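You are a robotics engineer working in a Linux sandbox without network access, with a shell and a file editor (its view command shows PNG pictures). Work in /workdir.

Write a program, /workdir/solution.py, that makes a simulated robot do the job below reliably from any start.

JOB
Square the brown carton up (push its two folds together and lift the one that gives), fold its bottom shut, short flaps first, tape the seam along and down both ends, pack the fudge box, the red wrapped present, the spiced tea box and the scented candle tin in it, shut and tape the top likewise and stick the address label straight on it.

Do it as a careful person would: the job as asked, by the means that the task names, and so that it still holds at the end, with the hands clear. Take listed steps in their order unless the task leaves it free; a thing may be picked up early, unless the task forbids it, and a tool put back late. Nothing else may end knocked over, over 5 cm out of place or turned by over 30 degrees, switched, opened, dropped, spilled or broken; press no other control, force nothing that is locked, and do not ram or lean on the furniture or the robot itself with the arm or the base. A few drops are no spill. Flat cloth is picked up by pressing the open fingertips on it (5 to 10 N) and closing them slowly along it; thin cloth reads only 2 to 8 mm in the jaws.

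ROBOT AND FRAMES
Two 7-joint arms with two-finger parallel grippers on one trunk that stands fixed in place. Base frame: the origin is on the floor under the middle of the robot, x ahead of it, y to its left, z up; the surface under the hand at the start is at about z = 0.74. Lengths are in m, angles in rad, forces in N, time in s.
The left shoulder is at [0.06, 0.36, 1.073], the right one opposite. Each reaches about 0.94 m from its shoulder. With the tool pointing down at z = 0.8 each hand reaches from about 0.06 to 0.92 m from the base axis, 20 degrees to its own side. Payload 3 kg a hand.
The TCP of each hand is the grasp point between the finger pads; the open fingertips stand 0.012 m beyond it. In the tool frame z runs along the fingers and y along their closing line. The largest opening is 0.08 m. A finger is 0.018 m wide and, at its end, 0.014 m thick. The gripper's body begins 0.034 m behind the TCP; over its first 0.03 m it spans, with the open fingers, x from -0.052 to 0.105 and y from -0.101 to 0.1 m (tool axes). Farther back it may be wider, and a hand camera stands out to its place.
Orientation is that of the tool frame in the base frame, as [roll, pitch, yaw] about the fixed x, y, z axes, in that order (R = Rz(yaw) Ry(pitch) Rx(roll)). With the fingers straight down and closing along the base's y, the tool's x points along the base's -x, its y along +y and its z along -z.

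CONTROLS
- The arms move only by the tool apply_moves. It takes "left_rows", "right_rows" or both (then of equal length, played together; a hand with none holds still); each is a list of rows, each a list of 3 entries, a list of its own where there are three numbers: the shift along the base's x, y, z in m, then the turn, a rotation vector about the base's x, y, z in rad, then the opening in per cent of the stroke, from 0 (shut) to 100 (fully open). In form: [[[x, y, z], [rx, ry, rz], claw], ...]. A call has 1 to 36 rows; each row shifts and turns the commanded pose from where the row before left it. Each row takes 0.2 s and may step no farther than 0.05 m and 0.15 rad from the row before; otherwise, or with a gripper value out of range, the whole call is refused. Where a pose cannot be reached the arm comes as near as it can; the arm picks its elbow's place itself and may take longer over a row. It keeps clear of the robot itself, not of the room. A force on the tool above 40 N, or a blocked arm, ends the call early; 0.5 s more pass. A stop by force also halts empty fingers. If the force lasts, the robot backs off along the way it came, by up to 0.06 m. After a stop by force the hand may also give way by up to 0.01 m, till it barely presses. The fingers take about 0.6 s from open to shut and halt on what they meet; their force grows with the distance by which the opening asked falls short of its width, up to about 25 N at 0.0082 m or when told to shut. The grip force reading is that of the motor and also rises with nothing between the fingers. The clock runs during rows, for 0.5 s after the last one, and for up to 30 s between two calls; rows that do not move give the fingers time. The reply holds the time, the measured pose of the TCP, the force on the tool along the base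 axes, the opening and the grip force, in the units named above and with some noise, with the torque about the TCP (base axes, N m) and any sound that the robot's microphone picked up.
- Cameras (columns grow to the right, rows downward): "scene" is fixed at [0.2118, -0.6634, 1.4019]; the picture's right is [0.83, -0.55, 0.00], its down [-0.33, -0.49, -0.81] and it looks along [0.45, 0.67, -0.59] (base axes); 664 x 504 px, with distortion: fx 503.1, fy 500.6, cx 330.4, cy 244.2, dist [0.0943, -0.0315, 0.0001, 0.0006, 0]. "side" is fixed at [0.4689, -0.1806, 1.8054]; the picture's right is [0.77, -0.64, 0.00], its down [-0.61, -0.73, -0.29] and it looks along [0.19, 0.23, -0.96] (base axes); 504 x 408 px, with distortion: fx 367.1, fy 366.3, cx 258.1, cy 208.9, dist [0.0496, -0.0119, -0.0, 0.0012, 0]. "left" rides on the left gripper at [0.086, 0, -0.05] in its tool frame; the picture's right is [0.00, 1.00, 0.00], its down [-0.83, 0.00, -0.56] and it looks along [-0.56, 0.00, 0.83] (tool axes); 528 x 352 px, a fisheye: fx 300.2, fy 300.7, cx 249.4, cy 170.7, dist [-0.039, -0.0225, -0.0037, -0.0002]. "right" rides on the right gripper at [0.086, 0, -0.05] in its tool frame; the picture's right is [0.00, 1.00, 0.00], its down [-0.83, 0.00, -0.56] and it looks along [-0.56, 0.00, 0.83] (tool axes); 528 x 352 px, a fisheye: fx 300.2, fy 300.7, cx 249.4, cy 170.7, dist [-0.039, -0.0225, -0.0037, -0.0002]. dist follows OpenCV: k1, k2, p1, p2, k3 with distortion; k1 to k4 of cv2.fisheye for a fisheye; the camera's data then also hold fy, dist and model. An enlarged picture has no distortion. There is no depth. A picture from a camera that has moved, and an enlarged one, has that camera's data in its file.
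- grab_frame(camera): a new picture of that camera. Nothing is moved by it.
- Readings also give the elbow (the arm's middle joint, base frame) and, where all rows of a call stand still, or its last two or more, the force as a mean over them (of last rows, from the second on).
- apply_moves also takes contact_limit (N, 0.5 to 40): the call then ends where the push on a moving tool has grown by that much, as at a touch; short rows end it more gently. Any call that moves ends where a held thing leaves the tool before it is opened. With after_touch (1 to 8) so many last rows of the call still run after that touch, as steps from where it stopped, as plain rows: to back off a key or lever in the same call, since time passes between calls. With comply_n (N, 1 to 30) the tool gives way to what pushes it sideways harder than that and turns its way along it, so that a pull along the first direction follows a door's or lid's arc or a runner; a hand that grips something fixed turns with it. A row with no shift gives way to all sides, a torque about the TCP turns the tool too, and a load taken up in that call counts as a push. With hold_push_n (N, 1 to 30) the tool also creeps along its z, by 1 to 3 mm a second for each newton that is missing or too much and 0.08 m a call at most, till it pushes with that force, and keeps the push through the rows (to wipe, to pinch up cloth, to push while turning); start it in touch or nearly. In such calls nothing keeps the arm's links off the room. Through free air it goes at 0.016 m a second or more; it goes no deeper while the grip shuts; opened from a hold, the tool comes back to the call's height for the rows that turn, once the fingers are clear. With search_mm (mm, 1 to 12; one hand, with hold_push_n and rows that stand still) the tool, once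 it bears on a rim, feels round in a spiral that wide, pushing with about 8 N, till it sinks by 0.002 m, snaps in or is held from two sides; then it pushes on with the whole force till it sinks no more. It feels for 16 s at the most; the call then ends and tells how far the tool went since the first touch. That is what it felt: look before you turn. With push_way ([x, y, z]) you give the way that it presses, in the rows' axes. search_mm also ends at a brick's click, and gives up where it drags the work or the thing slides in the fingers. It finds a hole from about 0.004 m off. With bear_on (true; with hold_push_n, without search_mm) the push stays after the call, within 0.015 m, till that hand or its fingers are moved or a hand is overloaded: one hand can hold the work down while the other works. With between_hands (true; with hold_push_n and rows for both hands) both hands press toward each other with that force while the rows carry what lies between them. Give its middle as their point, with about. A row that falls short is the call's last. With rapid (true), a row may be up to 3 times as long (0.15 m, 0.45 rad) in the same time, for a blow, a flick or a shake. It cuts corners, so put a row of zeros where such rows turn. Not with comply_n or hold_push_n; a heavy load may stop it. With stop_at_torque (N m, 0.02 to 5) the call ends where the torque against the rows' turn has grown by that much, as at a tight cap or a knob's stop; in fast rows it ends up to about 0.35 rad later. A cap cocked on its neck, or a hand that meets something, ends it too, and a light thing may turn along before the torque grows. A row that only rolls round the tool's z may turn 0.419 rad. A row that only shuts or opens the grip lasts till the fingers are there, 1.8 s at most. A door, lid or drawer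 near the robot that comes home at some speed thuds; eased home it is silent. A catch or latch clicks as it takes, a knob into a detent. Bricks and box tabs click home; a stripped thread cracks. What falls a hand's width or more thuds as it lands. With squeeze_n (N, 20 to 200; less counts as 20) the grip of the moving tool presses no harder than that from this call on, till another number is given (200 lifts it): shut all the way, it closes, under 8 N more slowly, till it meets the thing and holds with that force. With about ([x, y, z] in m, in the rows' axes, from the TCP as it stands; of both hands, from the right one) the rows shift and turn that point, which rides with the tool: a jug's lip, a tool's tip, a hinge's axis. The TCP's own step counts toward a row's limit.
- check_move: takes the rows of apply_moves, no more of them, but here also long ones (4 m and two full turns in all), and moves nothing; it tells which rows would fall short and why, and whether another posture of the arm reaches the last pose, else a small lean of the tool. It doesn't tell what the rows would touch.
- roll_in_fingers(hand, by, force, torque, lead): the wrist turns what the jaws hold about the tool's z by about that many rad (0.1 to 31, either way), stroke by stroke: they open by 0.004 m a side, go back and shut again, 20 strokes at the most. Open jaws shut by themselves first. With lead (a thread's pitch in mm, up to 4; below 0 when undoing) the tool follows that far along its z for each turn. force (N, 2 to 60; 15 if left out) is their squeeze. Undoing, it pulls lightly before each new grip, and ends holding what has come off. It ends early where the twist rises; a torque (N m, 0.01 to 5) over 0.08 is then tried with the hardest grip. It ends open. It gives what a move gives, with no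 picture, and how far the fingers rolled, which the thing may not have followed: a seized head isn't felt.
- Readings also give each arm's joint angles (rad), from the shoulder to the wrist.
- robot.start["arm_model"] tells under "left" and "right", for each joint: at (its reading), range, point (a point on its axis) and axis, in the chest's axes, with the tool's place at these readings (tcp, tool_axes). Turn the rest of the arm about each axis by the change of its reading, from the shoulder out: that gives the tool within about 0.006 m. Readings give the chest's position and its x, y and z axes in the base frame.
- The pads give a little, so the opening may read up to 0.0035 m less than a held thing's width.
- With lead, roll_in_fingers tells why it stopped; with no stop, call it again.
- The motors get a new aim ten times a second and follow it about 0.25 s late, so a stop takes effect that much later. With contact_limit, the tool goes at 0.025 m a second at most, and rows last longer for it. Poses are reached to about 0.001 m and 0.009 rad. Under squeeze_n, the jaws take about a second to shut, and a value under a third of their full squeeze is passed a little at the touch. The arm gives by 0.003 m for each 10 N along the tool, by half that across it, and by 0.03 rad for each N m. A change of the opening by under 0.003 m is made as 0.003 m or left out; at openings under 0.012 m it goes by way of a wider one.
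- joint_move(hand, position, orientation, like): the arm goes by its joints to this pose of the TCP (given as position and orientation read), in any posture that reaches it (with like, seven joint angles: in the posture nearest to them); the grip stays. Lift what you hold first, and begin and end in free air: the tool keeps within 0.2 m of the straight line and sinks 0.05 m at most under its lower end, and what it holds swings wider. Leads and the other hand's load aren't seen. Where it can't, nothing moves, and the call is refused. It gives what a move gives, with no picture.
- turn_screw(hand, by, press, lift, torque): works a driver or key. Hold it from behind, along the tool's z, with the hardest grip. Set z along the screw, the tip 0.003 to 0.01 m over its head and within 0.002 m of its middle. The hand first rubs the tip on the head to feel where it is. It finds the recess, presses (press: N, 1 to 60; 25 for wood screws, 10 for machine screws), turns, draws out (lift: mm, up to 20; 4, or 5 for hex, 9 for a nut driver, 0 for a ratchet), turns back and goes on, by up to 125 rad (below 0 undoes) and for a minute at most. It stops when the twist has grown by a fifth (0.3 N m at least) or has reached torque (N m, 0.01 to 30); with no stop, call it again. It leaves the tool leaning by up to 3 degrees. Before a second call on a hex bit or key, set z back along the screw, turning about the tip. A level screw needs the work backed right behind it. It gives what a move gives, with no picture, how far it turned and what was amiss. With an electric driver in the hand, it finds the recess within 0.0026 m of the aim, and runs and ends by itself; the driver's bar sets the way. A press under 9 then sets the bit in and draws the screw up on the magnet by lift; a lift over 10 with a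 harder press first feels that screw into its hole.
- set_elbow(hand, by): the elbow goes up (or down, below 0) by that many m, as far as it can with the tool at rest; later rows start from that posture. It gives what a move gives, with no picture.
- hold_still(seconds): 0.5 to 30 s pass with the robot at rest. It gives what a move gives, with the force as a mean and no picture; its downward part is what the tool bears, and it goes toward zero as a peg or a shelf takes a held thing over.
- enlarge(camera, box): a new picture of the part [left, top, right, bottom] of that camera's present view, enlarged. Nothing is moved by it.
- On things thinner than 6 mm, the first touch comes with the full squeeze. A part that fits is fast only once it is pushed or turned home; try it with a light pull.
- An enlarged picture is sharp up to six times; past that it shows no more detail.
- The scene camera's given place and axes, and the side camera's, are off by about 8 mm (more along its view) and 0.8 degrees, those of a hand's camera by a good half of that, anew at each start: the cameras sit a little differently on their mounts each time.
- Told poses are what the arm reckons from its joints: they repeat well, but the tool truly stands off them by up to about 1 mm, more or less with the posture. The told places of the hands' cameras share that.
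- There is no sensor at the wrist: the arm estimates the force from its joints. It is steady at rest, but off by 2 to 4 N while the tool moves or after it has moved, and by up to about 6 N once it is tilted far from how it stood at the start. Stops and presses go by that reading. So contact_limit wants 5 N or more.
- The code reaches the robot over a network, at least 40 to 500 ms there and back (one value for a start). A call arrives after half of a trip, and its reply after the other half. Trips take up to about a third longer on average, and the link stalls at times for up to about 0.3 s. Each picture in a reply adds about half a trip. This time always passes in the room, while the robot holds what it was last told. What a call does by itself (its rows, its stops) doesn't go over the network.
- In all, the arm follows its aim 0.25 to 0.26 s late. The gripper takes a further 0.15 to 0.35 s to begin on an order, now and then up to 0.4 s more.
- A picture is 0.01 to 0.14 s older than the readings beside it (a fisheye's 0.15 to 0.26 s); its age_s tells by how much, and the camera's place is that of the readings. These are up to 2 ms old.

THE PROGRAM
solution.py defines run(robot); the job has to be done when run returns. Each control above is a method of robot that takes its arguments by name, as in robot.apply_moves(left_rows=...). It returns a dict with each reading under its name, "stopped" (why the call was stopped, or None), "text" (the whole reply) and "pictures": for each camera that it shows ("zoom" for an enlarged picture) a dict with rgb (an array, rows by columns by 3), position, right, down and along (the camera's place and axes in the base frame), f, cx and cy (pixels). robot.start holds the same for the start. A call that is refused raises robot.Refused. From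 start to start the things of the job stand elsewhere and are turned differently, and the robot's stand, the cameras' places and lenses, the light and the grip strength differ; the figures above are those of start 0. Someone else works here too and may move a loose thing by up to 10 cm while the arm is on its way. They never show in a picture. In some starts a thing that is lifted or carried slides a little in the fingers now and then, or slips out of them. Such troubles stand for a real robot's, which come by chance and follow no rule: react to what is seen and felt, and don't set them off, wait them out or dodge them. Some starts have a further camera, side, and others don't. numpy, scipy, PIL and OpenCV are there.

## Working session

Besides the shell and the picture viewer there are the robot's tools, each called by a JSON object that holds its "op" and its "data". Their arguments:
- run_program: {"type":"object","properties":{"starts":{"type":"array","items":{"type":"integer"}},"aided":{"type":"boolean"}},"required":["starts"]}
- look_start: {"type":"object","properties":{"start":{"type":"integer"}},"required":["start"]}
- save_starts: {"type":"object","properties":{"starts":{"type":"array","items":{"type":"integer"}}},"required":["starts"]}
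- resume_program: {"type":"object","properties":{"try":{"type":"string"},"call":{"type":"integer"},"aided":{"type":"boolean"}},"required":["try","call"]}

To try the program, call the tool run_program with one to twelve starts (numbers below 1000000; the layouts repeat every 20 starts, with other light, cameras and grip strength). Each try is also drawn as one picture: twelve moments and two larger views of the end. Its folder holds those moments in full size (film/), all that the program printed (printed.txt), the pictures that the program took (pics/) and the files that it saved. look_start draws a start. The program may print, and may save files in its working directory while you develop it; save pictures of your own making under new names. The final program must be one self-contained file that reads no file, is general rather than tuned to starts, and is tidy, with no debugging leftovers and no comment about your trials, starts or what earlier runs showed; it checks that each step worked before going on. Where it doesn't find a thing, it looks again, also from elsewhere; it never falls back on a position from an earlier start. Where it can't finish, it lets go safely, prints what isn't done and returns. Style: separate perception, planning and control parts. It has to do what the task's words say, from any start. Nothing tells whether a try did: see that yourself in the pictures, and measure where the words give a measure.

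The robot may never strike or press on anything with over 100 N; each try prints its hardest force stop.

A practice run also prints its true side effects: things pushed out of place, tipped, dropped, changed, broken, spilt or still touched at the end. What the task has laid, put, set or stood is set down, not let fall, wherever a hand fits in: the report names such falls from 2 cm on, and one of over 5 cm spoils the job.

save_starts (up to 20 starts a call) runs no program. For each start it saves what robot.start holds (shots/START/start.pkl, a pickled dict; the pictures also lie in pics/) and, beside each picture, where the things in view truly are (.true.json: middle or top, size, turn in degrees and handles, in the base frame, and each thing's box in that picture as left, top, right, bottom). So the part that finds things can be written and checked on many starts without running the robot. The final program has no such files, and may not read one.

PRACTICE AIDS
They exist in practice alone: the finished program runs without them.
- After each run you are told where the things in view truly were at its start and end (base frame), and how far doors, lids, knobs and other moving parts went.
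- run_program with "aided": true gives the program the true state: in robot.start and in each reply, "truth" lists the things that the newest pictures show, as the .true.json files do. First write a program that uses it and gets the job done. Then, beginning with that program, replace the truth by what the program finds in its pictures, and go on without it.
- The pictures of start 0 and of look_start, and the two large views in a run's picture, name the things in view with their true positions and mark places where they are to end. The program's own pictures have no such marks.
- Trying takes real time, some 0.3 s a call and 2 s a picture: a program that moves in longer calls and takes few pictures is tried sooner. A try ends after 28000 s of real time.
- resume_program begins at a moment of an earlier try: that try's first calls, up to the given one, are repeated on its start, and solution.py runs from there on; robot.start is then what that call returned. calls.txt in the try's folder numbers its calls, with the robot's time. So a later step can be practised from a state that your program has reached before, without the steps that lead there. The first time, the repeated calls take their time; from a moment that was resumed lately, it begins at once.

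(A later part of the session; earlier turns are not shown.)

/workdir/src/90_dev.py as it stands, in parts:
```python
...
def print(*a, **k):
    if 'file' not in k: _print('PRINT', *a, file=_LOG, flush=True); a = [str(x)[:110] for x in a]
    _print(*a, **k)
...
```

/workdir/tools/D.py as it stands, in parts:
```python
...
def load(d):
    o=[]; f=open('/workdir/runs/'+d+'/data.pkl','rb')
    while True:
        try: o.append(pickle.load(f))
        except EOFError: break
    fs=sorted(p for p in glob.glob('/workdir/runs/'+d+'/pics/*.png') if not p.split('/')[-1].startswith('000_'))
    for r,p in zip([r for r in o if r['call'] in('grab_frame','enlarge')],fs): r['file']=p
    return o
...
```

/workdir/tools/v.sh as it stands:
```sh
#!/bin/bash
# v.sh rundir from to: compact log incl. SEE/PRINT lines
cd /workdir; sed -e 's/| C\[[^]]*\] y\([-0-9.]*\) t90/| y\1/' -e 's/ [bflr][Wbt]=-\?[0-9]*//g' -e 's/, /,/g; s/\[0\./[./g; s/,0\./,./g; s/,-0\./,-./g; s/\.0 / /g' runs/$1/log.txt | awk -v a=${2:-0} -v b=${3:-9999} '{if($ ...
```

{"op": "resume_program", "data": {"try": "070_start40", "call": 95, "aided": true}}

```text
start 40: the program ran to its end; ended at 485 s after 96 calls; force stops 0; side effects: parcel back bottom is still touched; parcel front bottom is still touched; picture: runs/074_start40/film.png
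truly, at the start (base frame, m): brown carton middle [0.653, -0.055, 0.742], turned -70.0 degrees; fudge box middle [0.62, 0.207, 0.761], turned -6.0 degrees; brown carton inside top [0.611, -0.07, 0.818], turned -70.0 degrees; red wrapped present middle [0.528, 0.307, 0.763], turned -4.0 degrees; spiced tea box middle [0.628, 0.299, 0.765], turned -1.0 degrees; scented candle tin middle [0.522, 0.213, 0.764], turned -94.0 degrees; address label middle [0.736, 0.219, 0.815], turned -101.0 degrees; brown carton back bottom flap middle [0.622, -0.226, 0.751], turned to 0.0 degrees (shut 90.0, open 0.0); brown carton front bottom flap middle [0.57, -0.086, 0.742], turned to 0.0 degrees (shut 90.0, open 0.0); brown carton left bottom flap middle [0.561, -0.052, 0.748], turned to 0.0 degrees (shut 90.0, open 0.0); brown carton back wall middle [0.705, -0.195, 0.751], turned to 178.0 degrees (shut 90.0, open 0.0); brown carton left wall middle [0.641, -0.022, 0.748], turned to 2.0 degrees (shut 90.0, open 0.0); plywood mat middle [0.575, 0.256, 0.743], turned -94.0 degrees; brown carton back top flap middle [0.789, -0.164, 0.751], turned to 0.0 degrees (shut 90.0, open 0.0); brown carton front top flap middle [0.736, -0.024, 0.742], turned to 0.0 degrees (shut 90.0, open 0.0); brown carton left top flap middle [0.72, 0.008, 0.748], turned to 0.0 degrees (shut 90.0, open 0.0)
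truly, at the end (base frame, m): brown carton middle [0.619, -0.008, 0.866], turned 169.0 degrees; fudge box middle [0.62, 0.207, 0.761], turned -6.0 degrees; brown carton inside top [0.605, -0.084, 0.911], turned 169.0 degrees; red wrapped present middle [0.528, 0.307, 0.763], turned -4.0 degrees; spiced tea box middle [0.628, 0.299, 0.765], turned -1.0 degrees; scented candle tin middle [0.522, 0.213, 0.764], turned -94.0 degrees; address label middle [0.736, 0.219, 0.815], turned -101.0 degrees; brown carton right bottom flap middle [0.529, -0.071, 0.913], turned to 90.0 degrees (shut 90.0, open 0.0); brown carton right wall middle [0.492, -0.062, 0.866], turned to 87.7 degrees (shut 90.0, open 0.0); brown carton back bottom flap middle [0.592, -0.121, 0.917], turned to 90.3 degrees (shut 90.0, open 0.0); brown carton front bottom flap middle [0.612, -0.046, 0.917], turned to 90.3 degrees (shut 90.0, open 0.0); brown carton back wall middle [0.585, -0.158, 0.866], turned to 92.3 degrees (shut 90.0, open 0.0); brown carton right top flap middle [0.492, -0.062, 0.781], turned to 0.1 degrees (shut 90.0, open 0.0); brown carton left bottom flap middle [0.675, -0.096, 0.913], turned to 90.0 degrees (shut 90.0, open 0.0); brown carton back top flap middle [0.585, -0.159, 0.778], turned to -1.1 degrees (shut 90.0, open 0.0); brown carton front top flap middle [0.619, -0.01, 0.778], turned to 2.9 degrees (shut 90.0, open 0.0)
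truly, parts that move: brown carton back bottom flap turns from 90 (shut) to 0 (open) degrees: 0 at the start, 0 to 90.3 on the way, 90.3 at the end; brown carton front bottom flap turns from 90 (shut) to 0 (open) degrees: 0 at the start, 0 to 90.3 on the way, 90.3 at the end; brown carton left bottom flap turns from 90 (shut) to 0 (open) degrees: 0 at the start, 0 to 90 on the way, 90 at the end; brown carton back wall turns from 90 (shut) to 0 (open) degrees: 178 at the start, 92.3 to 178 on the way, 92.3 at the end; brown carton left wall turns from 90 (shut) to 0 (open) degrees: 2 at the start, 2 to 2 on the way, 2 at the end; brown carton back top flap turns from 90 (shut) to 0 (open) degrees: 0 at the start, -1.4 to 0 on the way, -1.1 at the end; brown carton front top flap turns from 90 (shut) to 0 (open) degrees: 0 at the start, 0 to 3.4 on the way, 2.9 at the end; brown carton left top flap turns from 90 (shut) to 0 (open) degrees: 0 at the start, 0 to 0 on the way, 0 at the end
Fault: the tape gun does not lie ready
Fault: the tape gun does not lie ready
Trouble: stopped in row 5 (right hand): the held thing left the tool; the commanded pose is now the measured o
Trouble: the tape gun does not stay in place
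Fault: the tape gun is not in the hand
Trouble: the tape gun does not stay in place
Fault: the tape gun is not in the hand
Trouble: the tape gun does not stay in place
Fault: the tape gun is not in the hand
Failure('the tape gun is not in the hand')
```

```bash
cd /workdir && tools/v.sh 074_start40 | sed 's/ L\[[^]]*\] o[0-9.]*//' | grep -v "hold_top" | cut -c1-130 | head -70
```

```text
SEE upturned tape gun  3 ['e0.46 c0.77','e0.95 c0.96'] [ 0.952  -0.2558  0.767 ] -72.1 
SEE upturned tape gun  3 ['e0.44 c0.63','e0.86 c1.00'] [ 0.957  -0.2527  0.767 ] -72.5 
108 t290 drag_gun:1333 R[1,-2,0] o25.9 q-0.09 g0 | y169 gun[.955,-.253,.767] y-75 t176
109 t292 drag_gun:1334 R[1,-1,0] o25.9 q0.02 g0 | y169 gun[.955,-.252,.767] y-75 t176
110 t294 drag_gun:1335 R[-3,-1,13] o25.4 q0.02 g0 | y169 gun[.957,-.252,.769] y-76 t180
111 t301 drag_gun:1337 R[6,1,13] o26.7 q-0.20 g1 | y169 gun[.661,-.376,.769] y1 t180
112 t304 withdraw:1140 R[1,1,0] o25.9 q0.01 g0 | y169.0
SEE upturned tape gun  1 ['e0.87 c1.00'] [ 0.6589 -0.3722  0.767 ] 2.4 err [-2.1  3.8 -2. ] 1.4 stale
PRINT Fault: the tape gun does not lie ready
116 t315 drag_gun:1333 R[-1,0,1] o25.9 q0.00 g0 | y169 gun[.66,-.375,.767] y1 t176
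117 t317 drag_gun:1334 R[1,-1,3] o26.4 q-0.11 g1 | y169 gun[.66,-.375,.768] y1 t178
118 t320 drag_gun:1335 R[-2,-1,14] o26.6 q0.11 g1 | y169 gun[.66,-.375,.769] y1 t180
119 t322 drag_gun:1337 R[2,2,14] o26.4 q0.18 g1 | y169 gun[.651,-.418,.769] y9 t180
120 t326 withdraw:1140 R[1,1,-2] o25.9 q0.15 g0 | y169.0
SEE upturned tape gun  1 ['e0.89 c1.00'] [ 0.6463 -0.4144  0.767 ] 10.3 err [-4.7  3.6 -2. ] 1.3 stale
PRINT Fault: the tape gun does not lie ready
124 t335 flip_gun:1343 R[1,0,-1] o47.7 q-0.02 g0 | y169 gun[.648,-.417,.767] y9 t176
125 t336 flip_gun:1344 R[1,0,-1] o47.7 q0.04 g0 | y169 gun[.648,-.417,.767] y9 t176
126 t339 flip_gun:1345 R[2,-2,0] o22.1 q0.07 g22 | y169 gun[.648,-.417,.767] y9 t176
127 t341 flip_gun:1347 R[0,-1,-4] o22.1 q0.03 g21 | y169 gun[.653,-.413,.8] y11 t166
128 t343 flip_gun:1347 R[0,-1,-3] o22.1 q-0.05 g21 | y169 gun[.668,-.41,.835] y11 t151
129 t345 flip_gun:1347 R[1,1,-5] o22.1 q-0.13 g21 | y169 gun[.69,-.407,.864] y10 t134
130 t347 flip_gun:1347 R[1,0,-6] o22.1 q0.14 g21 | y169 gun[.718,-.402,.884] y10 t118
131 t349 flip_gun:1347 R[0,-1,-7] o22.1 q-0.29 g21 | y169 gun[.771,-.391,.903] y11 t110
132 t351 flip_gun:1348 R[0,0,-5] o22.1 q-0.34 g21 | y169 gun[.681,-.408,.942] y-170 t72
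133 t355 flip_gun:1348 R[1,0,-4] o22.1 q0.00 g21 | y169 gun[.749,-.419,.938] y-80 t76
134 t358 flip_gun:1348 R[0,1,-4] o22.1 q0.19 g21 | y169 gun[.765,-.366,.938] y-1 t76
135 t360 flip_gun:1348 R[2,0,-1] o0 q0.10 g17 | y169 !! stopped in row 5 (right hand): the held thing left the tool; the commanded
136 t362 flip_gun:1351 R[2,-1,-2] o48 q-0.16 g0 | y169.0
PRINT Trouble: stopped in row 5 (right hand): the held thing left the tool; the commanded pose is now the measured one
137 t363 withdraw:1140 R[2,-1,-2] o48 q-0.17 g0 | y169.0
SEE tape gun  3 ['e0.84 c1.00','e0.53 c0.95'] [ 0.6793 -0.4347  0.769 ] -21.9 err [ -85.7  -68.7 -169. ] -20.9 stale
SEE tape gun  3 ['e0.77 c1.00','e0.47 c0.87'] [ 0.6793 -0.4347  0.769 ] -21.7 err [ -85.7  -68.7 -169. ] -20.7 stale
SEE carton 1 ['e0.91 c0.99'] [ 0.6032 -0.0848  0.9165] y-10.7 s-1.5 [91,90,90,89] err [ 1.2 -1.3  0. ] 0.3 0.8
SEE tape gun  1 ['e0.74 c1.00'] [ 0.6816 -0.4345  0.769 ] -21.5 err [ -83.4  -68.5 -169. ] -20.5 stale
155 t414 hover_over:1178 R[1,1,-1] o44 q-0.10 g0 | y169 gun[.678,-.439,.776] y-22 t14
SEE tape gun  1 ['e0.45 c0.93'] None 
SEE tape gun  1 ['e0.76 c1.00'] [ 0.6816 -0.4347  0.769 ] -21.3 err [ 3.6  4.3 -7. ] 0.7 stale
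159 t422 hover_over:1178 R[1,0,-1] o44 q-0.19 g0 | y169 gun[.678,-.439,.776] y-22 t14
SEE tape gun  1 ['e0.46 c0.93'] None 
SEE tape gun  1 ['e0.74 c1.00'] [ 0.682  -0.4347  0.769 ] -21.4 err [ 4.   4.3 -7. ] 0.6 stale
163 t430 hover_over:1178 R[2,0,-3] o44 q0.00 g0 | y169 gun[.678,-.439,.776] y-22 t14
SEE tape gun  1 ['e0.46 c0.93'] None 
PRINT Trouble: the tape gun does not stay in place
165 t433 withdraw:1140 R[0,0,-2] o44 q-0.18 g0 | y169.0
PRINT Fault: the tape gun is not in the hand
SEE tape gun  1 ['e0.73 c1.00'] [ 0.6821 -0.435   0.769 ] -21.5 err [ 4.1  4.  -7. ] 0.5 stale
168 t440 hover_over:1178 R[0,1,-1] o44 q-0.35 g0 | y169 gun[.678,-.439,.776] y-22 t14
SEE tape gun  1 ['e0.45 c0.93'] None 
SEE tape gun  1 ['e0.73 c1.00'] [ 0.6817 -0.4346  0.769 ] -21.5 err [ 3.7  4.4 -7. ] 0.5 stale
172 t448 hover_over:1178 R[2,0,-2] o44 q0.08 g0 | y169 gun[.678,-.439,.776] y-22 t14
SEE tape gun  1 ['e0.44 c0.93'] None 
SEE tape gun  1 ['e0.74 c1.00'] [ 0.6818 -0.4347  0.769 ] -21.3 err [ 3.8  4.3 -7. ] 0.7 stale
176 t455 hover_over:1178 R[1,0,-2] o44 q0.03 g0 | y169 gun[.678,-.439,.776] y-22 t14
SEE tape gun  1 ['e0.45 c0.93'] None 
PRINT Trouble: the tape gun does not stay in place
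178 t459 withdraw:1140 R[1,0,-2] o44 q-0.07 g0 | y169.0
PRINT Fault: the tape gun is not in the hand
SEE tape gun  1 ['e0.74 c1.00'] [ 0.682  -0.4346  0.769 ] -21.2 err [ 4.   4.4 -7. ] 0.8 stale
181 t466 hover_over:1178 R[2,0,-1] o44 q0.13 g0 | y169 gun[.678,-.439,.776] y-22 t14
SEE tape gun  1 ['e0.45 c0.93'] None 
SEE tape gun  1 ['e0.76 c1.00'] [ 0.6817 -0.4346  0.769 ] -21.4 err [ 3.7  4.4 -7. ] 0.6 stale
185 t474 hover_over:1178 R[2,0,-1] o44 q-0.01 g0 | y169 gun[.678,-.439,.776] y-22 t14
SEE tape gun  1 ['e0.45 c0.93'] None 
SEE tape gun  1 ['e0.76 c1.00'] [ 0.682  -0.4344  0.769 ] -21.3 err [ 4.   4.6 -7. ] 0.7 stale
189 t482 hover_over:1178 R[2,1,-1] o44 q0.14 g0 | y169 gun[.678,-.439,.776] y-22 t14
SEE tape gun  1 ['e0.45 c0.93'] None 
PRINT Trouble: the tape gun does not stay in place
191 t485 withdraw:1140 R[1,0,-3] o44 q-0.01 g0 | y169.0
PRINT Fault: the tape gun is not in the hand
```

```bash
cd /workdir; python3 - <<'E'
import sys; sys.path.insert(0,'tools'); from D import *
from scipy.spatial.transform import Rotation as Ro
np.set_printoptions(precision=1,suppress=True)
D=load('074_start40')
for r in D:
    t=r['fresh'].get('red tape gun')
    if 125<r['n']<137 and t:
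        c=np.array(t['centre']); h=np.array(t['handles'][0]); p=np.array(r['right_position']); R=Ro.from_euler('xyz',r['right_orientation']).as_matrix()
        print(r['n'],'centre in tool',(c-p)@R*1000,'dist %.1f'%(1000*np.linalg.norm(c-p)),'handle pt',(h-p)@R*1000,'%.1f'%(1000*np.linalg.norm(h-p)),t['foot_top_z'],p)
E
ls runs/074_start40/film; grep -n "^13[2-7]" runs/074_start40/calls.txt | cut -c1-200
```

```text
126 centre in tool [-128.8  -19.5   -6.3] dist 130.4 handle pt [-35.7  -0.3  -0.3] 35.7 [0.728, 0.807] [ 0.5 -0.4  0.8]
127 centre in tool [-118.6  -17.6   51.3] dist 130.4 handle pt [-32.5   0.3  16.4] 36.4 [0.735, 0.865] [ 0.5 -0.4  0.8]
128 centre in tool [-86.9 -17.7  97.7] dist 131.9 handle pt [-23.1  -0.5  29.5] 37.5 [0.734, 0.936] [ 0.6 -0.4  0.9]
129 centre in tool [-35.3 -17.5 127.6] dist 133.6 handle pt [-7.7  0.4 38.6] 39.4 [0.733, 0.994] [ 0.6 -0.4  1. ]
130 centre in tool [ 23.3 -17.4 133.8] dist 136.9 handle pt [10.9  0.5 41.7] 43.1 [0.735, 1.033] [ 0.7 -0.4  1. ]
131 centre in tool [ 61.5 -17.3 125.3] dist 140.6 handle pt [23.3  0.2 39.7] 46.0 [0.749, 1.057] [ 0.7 -0.4  1. ]
132 centre in tool [ 48.  -17.4 133.3] dist 142.7 handle pt [19.8 -0.2 44.2] 48.4 [0.787, 1.098] [ 0.7 -0.4  1.1]
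133 centre in tool [ 39.1 -16.8 136.6] dist 143.0 handle pt [17.1  0.6 45.5] 48.6 [0.782, 1.094] [ 0.7 -0.4  1.1]
134 centre in tool [ 39.  -17.5 136.5] dist 143.0 handle pt [16.4  0.1 45.5] 48.3 [0.782, 1.094] [ 0.7 -0.4  1.1]
00_248s.png
01_263s.png
02_279s.png
03_310s.png
04_330s.png
05_349s.png
06_368s.png
07_388s.png
08_409s.png
09_459s.png
10_485s.png
11_485s.png
132:132 351.3 s apply_moves
133:133 354.9 s apply_moves
134:134 358.1 s apply_moves
135:135 359.9 s apply_moves
136:136 361.8 s apply_moves
137:137 362.9 s apply_moves
```

```bash
cd /workdir; ls; ls src tools dev; wc src/*.py; cat tools/b.sh
```

```text
__pycache__
dev
old
pics
runs
shots
solution.py
src
src_v1
src_v2
start0
tools
view
dev:
e1.py
e10.py
e11.py
e12.py
e13.py
e14.py
e15.py
e16.py
e17.py
e18.py
e19.py
e2.py
e20.py
e21.py
e22.py
e23.py
e24.py
e25.py
e26.py
e27.py
e28.py
e29.py
e3.py
e30.py
e31.py
e32.py
e4.py
e5.py
e6.py
e7.py
e8.py
e9.py
lib0.py
r.py
t1.py
t2.py

src:
10_base.py
20_percept.py
21_fit.py
22_eyes.py
30_plan.py
40_control.py
50_job.py
90_dev.py

tools:
D.py
P.py
b.sh
dry.py
ed.py
g.sh
ik.py
l.sh
last.sh
mk.sh
mont.py
pics.py
rect.py
res.py
s.sh
show.sh
v.sh
  155   703  5280 src/10_base.py
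  117   721  6189 src/20_percept.py
  246  1540 11681 src/21_fit.py
  107   670  5929 src/22_eyes.py
  305  2202 14550 src/30_plan.py
  169   908  8226 src/40_control.py
  466  2038 22856 src/50_job.py
   78   803  5831 src/90_dev.py
 1643  9585 80542 total
#!/bin/bash
# b.sh [extra files] : dev build with logging
cd /workdir; cat src/[1-6]*.py src/90_dev.py "$@" > solution.py; python3 -m py_compile solution.py
```

```bash
cd /workdir; cat src/10_base.py src/20_percept.py
```

```text
"""Sets up a flat carton, tapes its bottom, packs it, tapes its top and labels it.

Parts: geometry and dimensions, perception (pictures to poses), planning (poses to
hand paths), control (paths to robot calls) and the job, which checks every step.
Lengths are in metres and angles in degrees unless they are named otherwise.
"""
import re
from collections import namedtuple

import cv2
import numpy as np
from scipy import ndimage
from scipy.optimize import least_squares
from scipy.spatial.transform import Rotation

# ======================================================================== geometry

X, Y, Z = np.eye(3)
HANDS = ('left', 'right')
SIDE = {'left': 1, 'right': -1}

Pose = namedtuple('Pose', 'p R grip', defaults=(None, None, None))


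def unit(v):
    v = np.asarray(v, float)
    return v / np.linalg.norm(v)


def sin(deg):
    return np.sin(np.radians(deg))


def cos(deg):
    return np.cos(np.radians(deg))


def heading(deg):
    return np.array([cos(deg), sin(deg), 0.0])


def wrap(angle, period=360, about=0):
    return (angle - about + period / 2) % period - period / 2 + about


def rot(axis, deg):
    return Rotation.from_rotvec(unit(axis) * np.radians(deg)).as_matrix()


def rotvec(R):
    return Rotation.from_matrix(R).as_rotvec()


def tool_axes(fingers, camera_side):
    """The tool frame with its z along `fingers` and its x towards `camera_side`."""
    z = unit(fingers)
    x = unit(camera_side - np.dot(camera_side, z) * z)
    return np.column_stack([x, np.cross(z, x), z])


def shifted(pose, by):
    return pose._replace(p=pose.p + by)


DOWN = tool_axes(-Z, -X)

# ====================================================================== dimensions

TABLE = 0.74
TABLE_MIDDLE, TABLE_REACH = np.array([0.71, 0, TABLE]), (0.28, 0.6)
SHOULDER = {hand: np.array([0.06, 0.36 * SIDE[hand], 1.073]) for hand in HANDS}
TIP = 0.012                                # fingertips beyond the TCP
STROKE = 0.08
CAMERA_AT = np.array([0.086, 0, -0.05])    # hand camera in the tool frame

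HALF_LONG, HALF_SHORT = 0.1118, 0.0768     # carton middle to the middle of its walls
WALL, FLAP, BOARD = 0.101, 0.075, 0.0035
SHORT_DROP = 0.004                         # the short flaps hinge lower than the long ones
RIM_ON_FLAPS = TABLE + FLAP + WALL + 0.0005
RIM_ON_BOTTOM = TABLE + WALL + 0.0015

UPRIGHT, SPREAD, CREASED, SHUT = 0, -63, 63, 90    # the angles at which flaps rest
FLAPS = ('near', 'far', 'left', 'right')
FLAT_SIZE = (0.251, 0.372)

FLAT, GUN, LABEL = 'flat carton', 'tape gun', 'address label'
UPTURNED_GUN = 'upturned tape gun'

GUN_HEIGHT = 0.769                         # mid-plane of the lying tape gun
GUN_GRIP = np.array([-0.041, -0.017, 0])   # in the gun's frame
GUN_ROLLER = np.array([0.141, -0.050, 0])
GUN_HUB = np.array([0.0367, 0.010, 0.024])
HANDLE_WIDTH = 0.022

LABEL_SIZE = (0.114, 0.076)
LABEL_HEIGHT = 0.815
MAT_TOP = TABLE + 0.006

Item = namedtuple('Item', 'name length width height round')
FUDGE = Item('fudge box', 0.075, 0.044, 0.030, False)
PRESENT = Item('red wrapped present', 0.070, 0.046, 0.034, False)
TEA = Item('spiced tea box', 0.066, 0.046, 0.038, False)
CANDLE = Item('scented candle tin', 0.052, 0.052, 0.037, True)
ITEMS = (FUDGE, PRESENT, TEA, CANDLE)


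def lies_of(thing):
    """The ways in which a thing can lie."""
    if thing == GUN:
        return [GUN, UPTURNED_GUN]
    if isinstance(thing, Item) and not thing.round:
        _, length, width, height, _ = thing
        return [thing, thing._replace(width=height, height=width), thing._replace(length=width, width=height, height=length)]
    return [thing]


class Place:
    """A point with a level heading: u points along the heading and v to its left.

    `lie` tells how the thing at that place lies."""

    def __init__(self, p, yaw, lie=None):
        self.p, self.yaw, self.lie = np.asarray(p, float), float(yaw), lie
        self.u, self.v = heading(yaw), heading(yaw + 90)

    def at(self, along=0.0, across=0.0, up=0.0):
        return self.p + along * self.u + across * self.v + up * Z

    def local(self, point):
        d = np.asarray(point) - self.p
        return np.stack([d @ self.u, d @ self.v, d @ Z], -1)


class Carton(Place):
    """A standing carton: p is the middle of its upper rim and u runs along the seam.

    The upper flaps are 'near', 'far' (short) and 'left', 'right' (long). A flap's angle
    is 0 upright, 90 shut and below 0 when it is spread outwards."""

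    def __init__(self, p, yaw, shear=0.0, flaps=None):
        super().__init__(p, yaw)
        self.shear, self.flaps = shear, dict(flaps or dict.fromkeys(FLAPS, UPRIGHT))

    def hinge(self, flap):
        """The middle of a flap's hinge and the level direction into the carton."""
        side, ahead = HALF_SHORT * heading(self.yaw + 90 + self.shear), heading(self.yaw + self.shear)
        return {'left': (self.p + side, -self.v),
                'right': (self.p - side, self.v),
                'near': (self.at(-HALF_LONG, 0, -SHORT_DROP), ahead),
                'far': (self.at(HALF_LONG, 0, -SHORT_DROP), -ahead)}[flap]

    def squared(self, share=1.0):
        """The same carton with that share of its shear taken out."""
        return Carton(self.p, self.yaw + 0.3 * share * self.shear, (1 - share) * self.shear, self.flaps)

# ====================================================================== perception

CLEAR_ROWS = 256    # below this row a hand camera sees its own fingers
CLEAR_EDGE = 0.04   # change of log colour per pixel


class View:
    """A picture of a hand camera. `mount` is how that camera sits off its told place."""

    def __init__(self, hand, picture, mount=np.zeros(6), white=np.zeros(3)):
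        self.hand, self.picture, self.rgb = hand, picture, np.asarray(picture['rgb'], np.uint8)
        self.told_R = Rotation.from_matrix(np.column_stack([picture[k] for k in ('right', 'down', 'along')])).as_matrix()
        self.told_p = np.array(picture['position'], float)
        self.p, self.R = self.placed(mount)
        self.focal = np.array([picture['f'], picture['fy']])
        self.middle = np.array([picture['cx'], picture['cy']])
        self.log = np.log(cv2.GaussianBlur(self.rgb.astype(np.float32), (0, 0), 0.8) + 12) - np.float32(white)
        self.colour = self.log @ np.float32([[1, 0, 0], [-1, 1, 1], [0, -1, 0]])    # red-green, green-blue, light
        gx, gy = (cv2.Sobel(self.colour, -1, *order) * np.float32([1.5, 1.5, 1]) / 8 for order in ((1, 0), (0, 1)))
        # an edge's squared contrast, as a vector at twice the angle of its normal
        self.edges = np.dstack([(gx * gx - gy * gy).sum(-1), (2 * gx * gy).sum(-1)])
        clipped = self.edges / (np.linalg.norm(self.edges, axis=-1, keepdims=True) + CLEAR_EDGE ** 2)
        self.wide_edges = cv2.GaussianBlur(clipped, (0, 0), 1.8)

    def placed(self, mount):
        return self.told_p + self.told_R @ mount[:3], self.told_R @ Rotation.from_rotvec(mount[3:]).as_matrix()

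    def _bend(self, angle):
        k, square = self.picture['dist'], angle * angle
        return 1 + square * (k[0] + square * (k[1] + square * (k[2] + square * k[3])))

    def project(self, points):
        c = (points - self.p) @ self.R
        r = np.hypot(c[..., 0], c[..., 1]) + 1e-9
        angle = np.minimum(np.arctan2(r, c[..., 2]), 1.4)
        return self.middle + self.focal * c[..., :2] * (angle * self._bend(angle) / r)[..., None]

    def sights(self, pixels):
        """Unit rays in the camera's own axes."""
        flat = (pixels - self.middle) / self.focal
        angle = r = np.linalg.norm(flat, axis=-1, keepdims=True) + 1e-9
        for _ in range(8):
            angle = r / self._bend(angle)
        return np.concatenate([flat * np.sin(angle) / r, np.cos(angle)], -1)

    def shows(self, pixels, rows=CLEAR_ROWS):
        x, y = pixels[..., 0], pixels[..., 1]
        return (x > 3) & (x < self.rgb.shape[1] - 4) & (y > 3) & (y < rows) & (np.hypot(x - 255, y - 171) < 285)

    def trace(self, points, directions):
        """Where points on edges appear, and the edges' normals there."""
        pixels = self.project(points)
        along = self.project(points + 0.001 * directions) - pixels
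        return pixels, along[..., ::-1] * [1, -1] / (np.linalg.norm(along, axis=-1, keepdims=True) + 1e-9)

    def sample(self, image, pixels):
        grid = np.float32(pixels).reshape(-1, pixels.shape[-2] if pixels.ndim > 2 else 1, 2)
        values = cv2.remap(image, grid, None, cv2.INTER_LINEAR, borderMode=cv2.BORDER_REPLICATE)
        return values.reshape(pixels.shape[:-1] + image.shape[2:])


def keypoints(view):
    grey = cv2.createCLAHE(2.0, (4, 4)).apply(cv2.cvtColor(view.rgb, cv2.COLOR_RGB2GRAY))
    points, looks = cv2.SIFT_create(1500, contrastThreshold=0.02, enable_precise_upscale=True).detectAndCompute(grey, None)
    pixels = np.array([point.pt for point in points])
    keep = view.shows(pixels) & (np.array([point.size for point in points]) < 12)
    return view.sights(pixels[keep]), np.sqrt(looks[keep] / looks[keep].sum(1, keepdims=True))


def ray_miss(place_a, sights_a, place_b, sights_b):
    """By what angle the rays of two cameras miss each other."""
    base = unit(place_b[0] - place_a[0])
    a, b = sights_a @ place_a[1].T, sights_b @ place_b[1].T
    across_a, across_b = np.cross(base, a), np.cross(base, b)
    return np.sum(across_a * b, -1) / np.sqrt(np.sum(across_a ** 2, -1) + np.sum(across_b ** 2, -1))


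def find_mounts(views):
    """The cameras' offsets that make the rays to the same details meet in all pairs of views."""
    details, pairs = [keypoints(view) for view in views], []
    for j, (sights_j, looks_j) in enumerate(details):
        for i, (sights_i, looks_i) in enumerate(details[:j]):
            if np.linalg.norm(views[i].p - views[j].p) < 0.04:
                continue
            likeness = looks_i @ looks_j.T
            order = np.argsort(-likeness, axis=1)[:, :2]
            apart = np.sqrt(np.maximum(2 - 2 * np.take_along_axis(likeness, order, 1), 0))
            good = (apart[:, 0] < 0.75 * apart[:, 1]) & (likeness.argmax(0)[order[:, 0]] == np.arange(len(order)))
            a, b = sights_i[good], sights_j[order[good, 0]]
            close = np.abs(ray_miss((views[i].p, views[i].R), a, (views[j].p, views[j].R), b)) < 0.05
            pairs.append((i, a[close], j, b[close]))
    spread = np.tile([0.004] * 3 + [0.005] * 3, 2)

    def mounts(x):
        return dict(zip(HANDS, (x * spread).reshape(2, 6)))

    def misfit(x, noise):
        places = [view.placed(mounts(x)[view.hand]) for view in views]
        miss = np.concatenate([ray_miss(places[i], a, places[j], b) for i, a, j, b in pairs]) / noise
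        return np.concatenate([np.sign(miss) * np.sqrt(np.log1p(miss ** 2)), x])

    x = np.zeros(12)
    for noise in (0.01, 0.004, 0.0015):
        x = least_squares(misfit, x, args=(noise,), max_nfev=20).x
    return mounts(x)


def table_white(views):
    """The log colour of the grey table top, which serves as these views' white."""
    table = np.stack(np.meshgrid(np.arange(0.46, 0.87, 0.01), np.arange(-0.5, 0.5, 0.01), [TABLE]), -1).reshape(-1, 3)
    colours = []
    for view in views:
        pixels = view.project(table)
        colours.append(view.sample(view.log, pixels[view.shows(pixels)]))
    colours = np.concatenate(colours)
    tint, light = colours[:, 0] - colours[:, 2], colours[:, 1]
    return np.median(colours[(tint < np.median(tint)) & (light > np.percentile(light, 25))], axis=0)
```

```bash
cd /workdir; cat src/21_fit.py src/22_eyes.py
```

```text
# A thing's shape in its own frame: edges (start, end) and faces (corner and two sides).
Shape = namedtuple('Shape', 'edges faces')
# A pose is (x, y, z, yaw, *joints); `shape` takes the joints and `coloured` is the thing's colour test.
Model = namedtuple('Model', 'shape coloured')
Sighting = namedtuple('Sighting', 'pose edges colour')


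def merit(sighting):
    return sighting.edges * min(sighting.colour, 0.6)


def convincing(sighting, least=0.69):
    return sighting.edges > least and sighting.colour > 0.55


def placed(shape, pose):
    R = rot(Z, pose[3])
    faces = np.asarray(shape.faces, float) @ R.T
    faces[:, 0] += pose[:3]
    return Shape(np.asarray(shape.edges, float) @ R.T + pose[:3], faces)


def edge_points(shape, count):
    """Points along the edges, the edges' directions and the length that each point stands for."""
    start, span = shape.edges[:, 0], shape.edges[:, 1] - shape.edges[:, 0]
    length = np.linalg.norm(span, axis=-1)
    points = start[:, None] + ((np.arange(count) + 0.5) / count)[:, None] * span[:, None]
    return points.reshape(-1, 3), np.repeat(span / length[:, None], count, 0), np.repeat(length / count, count)


def colour_share(views, model, faces, shifts=np.zeros((1, 3))):
    """For each shift, the share of the faces that shows the thing's colour."""
    spots = (np.array([(1, a, b) for a in (0.2, 0.5, 0.8) for b in (0.2, 0.5, 0.8)]) @ faces).reshape(-1, 3)
    coloured = shown = 0
    for view in views:
        pixels = view.project(spots + shifts[:, None])
        inside = view.shows(pixels)
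        coloured += np.sum(inside & model.coloured(*view.sample(view.colour, pixels).transpose(2, 0, 1)), -1)
        shown += inside.sum(-1)
    return coloured / np.maximum(shown, 0.8 * len(spots))


def hidden(view, shape, points):
    corner, a, b = shape.faces.transpose(1, 0, 2)
    normal = np.cross(a, b)
    rays = points - view.p
    share = np.sum((corner - view.p) * normal, -1) / (rays @ normal.T + 1e-12)
    hit = view.p + share[..., None] * rays[:, None] - corner
    s, t = (np.sum(hit * side, -1) / np.sum(normal ** 2, -1) for side in (np.cross(b, normal), np.cross(normal, a)))
    before = (1 - share) * np.linalg.norm(rays, axis=-1, keepdims=True) > 0.003
    return np.any(before & (s > 0) & (s < 1) & (t > 0) & (t < 1), axis=1)


def along_normal(field, normals):
    x, y = normals[..., 0], normals[..., 1]
    return field[..., 0] * (x * x - y * y) + field[..., 1] * 2 * x * y


def rough_scores(views, model, pose, shifts=np.zeros((1, 3))):
    """How well colours and blurred edges bear out the pose, for each of its shifts."""
    shape = placed(model.shape(*pose[4:]), pose)
    scores = colour_share(views, model, shape.faces[:1], shifts)
    likely = scores > max(0.3, 0.6 * scores.max())
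    if not likely.any():
        return 0 * scores
    points, directions, lengths = edge_points(shape, max(2, 60 // len(shape.edges)))
    found = shown = 0
    for view in views:
        free = ~hidden(view, shape, points)
        pixels, normals = view.trace(points[free] + shifts[likely, None], directions[free])
        weights = view.shows(pixels) * lengths[free] / lengths[free].sum()
        found += np.sum(weights * np.maximum(along_normal(view.sample(view.wide_edges, pixels), normals), 0), -1)
        shown += weights.sum(-1)
    scores[likely] = found / (shown + 0.3) * np.minimum(colour_share(views, model, shape.faces, shifts[likely]), 0.7)
    return scores * likely


def edge_offsets(view, pixels, normals, reach):
    """How far off along its normal each point finds an edge, and how strong a one."""
    steps = np.arange(-3 * reach - 1, 3 * reach + 1.01, 0.5)
    field = view.sample(view.edges, pixels[:, None] + steps[:, None] * normals[:, None])
    contrast = np.maximum(2 * along_normal(field, normals[:, None]) - np.linalg.norm(field, axis=-1), 0)
    peaks = contrast == ndimage.maximum_filter1d(contrast, 3)
    weights = peaks * contrast / (contrast + CLEAR_EDGE ** 2) * np.exp(-0.5 * (steps / reach) ** 2)
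    strength = weights.sum(1)
    return weights @ steps / (strength + 1e-9), strength


def refine(views, model, start, spread):
    """Pulls the model's edges onto those of the pictures; `spread` is how unsure `start` is."""
    pose, free = start.copy(), np.flatnonzero(spread)
    for reach in (4, 4, 3, 3, 2, 2, 2, 1.5, 1.5, 1.2, 1.2, 1.2):
        shape = placed(model.shape(*pose[4:]), pose)
        points, directions, lengths = edge_points(shape, 10)
        nudged = np.array([edge_points(placed(model.shape(*p[4:]), p), 10)[0] for p in pose + 0.01 * np.diag(spread)[free]])
        rows, sides, found, shown = [np.eye(len(free))], [(start - pose)[free] / spread[free]], 0, 0
        for view in views:
            pixels, normals = view.trace(points, directions)
            unhidden = ~hidden(view, shape, points)
            seen = view.shows(pixels) & unhidden
            if seen.any():
                offsets, strength = edge_offsets(view, pixels[seen], normals[seen], reach)
                slopes = np.sum((view.project(nudged[:, seen]) - pixels[seen]) * normals[seen], -1).T / 0.01
                weights = np.sqrt(strength / (strength + 0.15) * lengths[seen] / lengths.mean()) / (1 + reach)
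                rows.append(slopes * weights[:, None])
                sides.append(offsets * weights)
                shares = lengths[seen] / lengths[unhidden].sum()
                found, shown = found + (strength > 0.2) @ shares, shown + shares.sum()
        pose[free] += spread[free] * np.linalg.lstsq(np.vstack(rows), np.concatenate(sides), rcond=None)[0]
    return Sighting(pose, found / max(shown, 0.85), colour_share(views, model, shape.faces)[0])


def locate(views, model, guess, spread, reach, swing):
    """The best fit within `reach` (in x and y) and `swing` of the guess."""
    guess, spread = np.array(guess, float), np.array(spread, float)
    shape = model.shape(*guess[4:])
    size = np.linalg.norm(np.array(shape.edges)[..., :2], axis=-1).max()
    step = max(0.018 * min(view.p[2] - guess[2] + 0.02 for view in views), size / 24)
    xs, ys, yaws = (np.arange(-(half // by), half // by + 1) * by
                    for half, by in zip((*np.broadcast_to(reach, 2), swing), (step, step, np.degrees(step / size))))
    shifts = np.stack(np.meshgrid(xs, ys, [0.0]), -1).reshape(-1, 3)
    # only places near the thing's colour are tried
    middle = np.array([1, 0.5, 0.5]) @ shape.faces[0]
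    speck = np.array([level_face(guess[:3] + middle[2] * Z, 0.02, 0.02)])
    coloured = colour_share(views, model, speck, shifts).reshape(len(ys), len(xs)) > 0.3
    near = ndimage.maximum_filter(coloured, 2 * int(np.hypot(*middle[:2]) / step) + 3).ravel()
    sightings = [Sighting(guess, 0, 0)]
    if not near.any():
        return sightings[0]
    poses = guess + np.outer(yaws, np.arange(len(guess)) == 3)
    scores = np.zeros((len(poses), len(shifts)))
    scores[:, near] = [rough_scores(views, model, pose, shifts[near]) for pose in poses]
    tops = ndimage.maximum_filter(scores.reshape(len(yaws), len(ys), len(xs)), 3).reshape(scores.shape)
    for i, j in sorted(np.argwhere((scores == tops) & (scores > 0)), key=lambda peak: -scores[tuple(peak)])[:6]:
        pose = poses[i].copy()
        pose[:3] += shifts[j]
        sightings.append(refine(views, model, pose, spread))
    return max(sightings, key=merit)


def rescan(views, model, sighting, spread, joints, values):
    """Tries each of these joints at all values, in case it is not where it was expected."""
    for k in joints:
        tries = [np.where(np.arange(len(spread)) == k, value, sighting.pose) for value in values]
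        best = max(tries, key=lambda pose: rough_scores(views, model, pose)[0])
        if abs(best[k] - sighting.pose[k]) > 6:
            sighting = max(sighting, refine(views, model, best, np.array(spread)), key=merit)
    return sighting


# -------------------------------------------------------------- shapes and colours

def outline(corner, a, b):
    ring = [corner, corner + a, corner + a + b, corner + b]
    return list(zip(ring, ring[1:] + ring[:1]))


def level_face(middle, length, width):
    return np.array(middle) - length / 2 * X - width / 2 * Y, length * X, width * Y


def circle(middle, radius):
    ring = [np.array(middle) + 1.011 * radius * heading(a) for a in range(0, 360, 20)]
    return list(zip(ring, ring[1:] + ring[:1]))


def sheet_shape(length, width):
    face = level_face((0, 0, 0), length, width)
    return Shape(outline(*face), [face])


def box_shape(length, width, height, shear=0):
    """A box that hangs from the middle of its top."""
    a, b = length * X, width * heading(90 + shear)
    top = (-(a + b) / 2, a, b)
    sides = [(start, end - start, -height * Z) for start, end in outline(*top)]
    return Shape([edge for side in sides for edge in outline(*side)[:3]], [top] + sides)


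def tin_shape(width):
    return Shape(circle((0, 0, 0), width / 2) + circle((0, 0, -0.001), width / 2 - 0.004),
                 [level_face((0, 0, 0), 0.9 * width, 0.9 * width)])


def label_shape():
    """The label's outline, its blue bar and the paper between bar and barcode."""
    paper, bar = level_face((0, 0, 0), *np.add(LABEL_SIZE, 0.002)), level_face((0.0465, 0, 0), 0.014, 0.07)
    return Shape(outline(*paper) + outline(*bar)[1::2], [level_face((0.005, 0, 0), 0.08, 0.08)])


def gun_shape():
    """The upper face of the handle, and the rims of the roll and of its hub."""
    handle = level_face((-0.0865, -0.0175, 0.0105), 0.131, HANDLE_WIDTH)
    return Shape(outline(*handle) + circle(GUN_HUB, 0.0539) + circle(GUN_HUB, 0.0373),
                 [level_face(GUN_HUB, 0.06, 0.06), handle])


def upturned_gun_shape():
    """The handle, the steel plate and what shows of the roll beside it; the handle's end rests on the table."""
    handle, hub = level_face((-0.096, 0.0175, 0.0105), 0.112, HANDLE_WIDTH), GUN_HUB * [1, -1, 1]
    plate = np.array([(0.020, 0.034, 0.028), (-0.038, 0.028, 0.028), (-0.038, -0.027, 0.028), (0.073, -0.027, 0.028),
                      (0.087, -0.014, 0.028)])
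    rims = [edge for radius in (0.0539, 0.0373) for edge in circle(hub, radius) if max(edge[0][1], edge[1][1]) < -0.026]
    R = rot(Y, -4)
    return Shape(np.array(outline(*handle) + list(zip(plate, plate[1:])) + rims) @ R.T,
                 np.array([handle, level_face(hub - 0.026 * Y, 0.05, 0.016)]) @ R.T)


def carton_shape(height, shear, *angles):
    """The walls, which reach `height` below the rim, and the upper flaps."""
    carton, across = Carton((0, 0, 0), 0, shear), HALF_SHORT * heading(90 + shear)
    edges, faces = [], []
    for name, span, angle in zip(FLAPS, (-across, across, -HALF_LONG * X, HALF_LONG * X), angles):
        hinge, inward = carton.hinge(name)
        wall = (hinge * [1, 1, 0] - span, 2 * span, -height * Z)
        span = span - 0.004 * unit(span)
        flap = (hinge - span, 2 * span, FLAP * (sin(angle) * inward + cos(angle) * Z))
        edges += outline(*wall)[1:3] + outline(*flap)
        faces += [flap, wall]
    return Shape(edges, faces)


def is_card(red, yellow, light):
    return (red > 0.12) & (red < 0.48) & (yellow > 0.17) & (yellow < 0.9)


def is_red(red, yellow, light):
    return (red > 0.2) & (red > 2 * yellow)


def is_green(red, yellow, light):
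    return (red < -0.08) & (yellow > 0.04)


def is_blue(red, yellow, light):
    return (red < 0.02) & (yellow < -0.1)


def is_cream(red, yellow, light):
    return (red > -0.04) & (red < 0.17) & (yellow > 0.06) & (yellow < 0.24) & (light > -0.7)


def is_white(red, yellow, light):
    return (abs(red + 0.12) < 0.2) & (abs(yellow + 0.08) < 0.16) & (light > 0.1)


ITEM_COLOURS = {FUDGE.name: is_cream, PRESENT.name: is_red, TEA.name: is_green, CANDLE.name: is_blue}
# How a thing is searched for: its model, the height of its frame, how unsure that is and its range of yaw.
Target = namedtuple('Target', 'model level depth swing')


def target_of(thing):
    if thing == FLAT:
        return Target(Model(lambda: sheet_shape(*FLAT_SIZE), is_card), TABLE + 2 * BOARD, 0.002, 90)
    if thing == GUN:
        return Target(Model(gun_shape, is_red), GUN_HEIGHT, 0.001, 180)
    if thing == UPTURNED_GUN:
        return Target(Model(upturned_gun_shape, is_red), GUN_HEIGHT - 0.002, 0.002, 180)
    if thing == LABEL:
        return Target(Model(label_shape, is_white), LABEL_HEIGHT, 0.002, 75)
    shape = tin_shape(thing.width) if thing.round else box_shape(thing.length, thing.width, thing.height)
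    return Target(Model(lambda: shape, ITEM_COLOURS[thing.name]), MAT_TOP - 0.002 + thing.height, 0.002,
                  0 if thing.round else 90)


class Eyes:
    """Takes pictures with the hand cameras and turns them into places."""

    def __init__(self, arms):
        self.arms = arms
        self.mounts, self.whites = dict.fromkeys(HANDS, np.zeros(6)), dict.fromkeys(HANDS, np.zeros(3))

    def view(self, hand, picture=None):
        return View(hand, picture or self.arms.picture(hand), self.mounts[hand], self.whites[hand])

    def calibrate(self, views):
        """Learns each camera's mount and white from these views and returns them corrected."""
        self.mounts = find_mounts(views)
        for hand in HANDS:
            self.whites[hand] = table_white([self.view(hand, view.picture) for view in views if view.hand == hand])
        return [self.view(view.hand, view.picture) for view in views]

    @staticmethod
    def find(views, lies, near=None, reach=0.14, swing=180, level=None, least=0.69):
        """The place of a thing that lies in one of these ways, or None; without `near` the whole table is searched."""
        middle, yaw, reach = (near.p, near.yaw * (swing < 90), reach) if near else (TABLE_MIDDLE, 0, TABLE_REACH)
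        sightings = {}
        for lie in lies:
            target = target_of(lie)
            sighting = locate(views, target.model, (*middle[:2], level or target.level, yaw),
                              (0.01, 0.01, target.depth, min(5, target.swing)), reach, min(swing, target.swing))
            if convincing(sighting, least):
                sightings[lie] = sighting
        if not sightings:
            return None
        lie = max(sightings, key=lambda lie: merit(sightings[lie]))
        x, y, z, yaw = sightings[lie].pose
        if isinstance(lie, Item):
            return Place((x, y, np.clip(z, TABLE + lie.height, MAT_TOP + lie.height)), yaw, lie)
        return Place((x, y, TABLE if lie == FLAT else level or target_of(lie).level), yaw, lie)

    def carton(self, views, near, held=False):
        """The standing carton or None; `near` is how it is expected to be."""
        height = near.p[2] - TABLE
        flapped = Model(lambda *joints: carton_shape(height, *joints), is_card)
        boxed = Model(lambda shear: box_shape(2 * HALF_LONG + 0.002, 2 * HALF_SHORT + 0.002, height, shear), is_card)
        angles = [near.flaps[name] for name in FLAPS]
        guess = (*near.p, near.yaw, near.shear, *angles)
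        spread = (0.01, 0.01, 0.002, 5, 5, *[3 if held else 10] * 4)
        for reach, swing in ((0.03, 15), (0.13, 90)):
            best = locate(views, flapped, guess, spread, reach, swing)
            if not held:
                best = rescan(views, flapped, best, spread, (7, 8, 5, 6), range(-90, 91, 4))
            if not held and min(angles) > 80:
                box = locate(views, boxed, guess[:5], spread[:5], reach, swing)
                best = max(best, box._replace(pose=np.array([*box.pose, *[SHUT] * 4])), key=merit)
            if convincing(best):
                return Carton((*best.pose[:2], near.p[2]), *best.pose[3:5], zip(FLAPS, best.pose[5:]))
        return None

    @staticmethod
    def bare_parts(views, carton):
        """Where the tape, which is more orange than the card beside it, is missing."""
        def taped_share(line, views):
            taped = np.zeros(len(line), bool)
            for view in views:
                pixels = view.project(np.array(line) + np.outer([0, -0.048, 0.048], carton.v)[:, None])
                orange = view.sample(view.colour, pixels)[..., :2].sum(-1)
                taped |= view.shows(pixels).all(0) & (orange[0] - orange[1:].mean(0) > 0.14)
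            return taped.mean()

        parts = {'seam': taped_share([carton.at(along, 0, BOARD / 2) for along in np.linspace(-0.1, 0.1, 15)], views)}
        for name, end in (('near end', -1), ('far end', 1)):
            line = [carton.at(end * (HALF_LONG + BOARD / 2), 0, -down) for down in np.linspace(0.01, 0.034, 5)]
            parts[name] = taped_share(line, [view for view in views if end * carton.local(view.p)[0] > HALF_LONG + 0.05])
        return [name for name, share in parts.items() if share < 0.75]

    @staticmethod
    def is_inside(views, item, carton):
        """Whether a patch of the item's colour shows within the carton's walls."""
        step = 0.004
        along, across = np.meshgrid(np.arange(-0.104, 0.105, step), np.arange(-0.068, 0.069, step))
        points = carton.p * [1, 1, 0] + np.outer(along, carton.u) + np.outer(across, carton.v) + (TABLE + 0.04) * Z
        shape = placed(carton_shape(carton.p[2] - TABLE, carton.shear, *(carton.flaps[name] for name in FLAPS)),
                       np.array([*carton.p, carton.yaw]))
        for view in views:
            pixels = view.project(points)
            coloured = ITEM_COLOURS[item.name](*view.sample(view.colour, pixels).T)
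            if np.sum(coloured & view.shows(pixels) & ~hidden(view, shape, points)) * step ** 2 > 0.0006:
                return True
        return False
```

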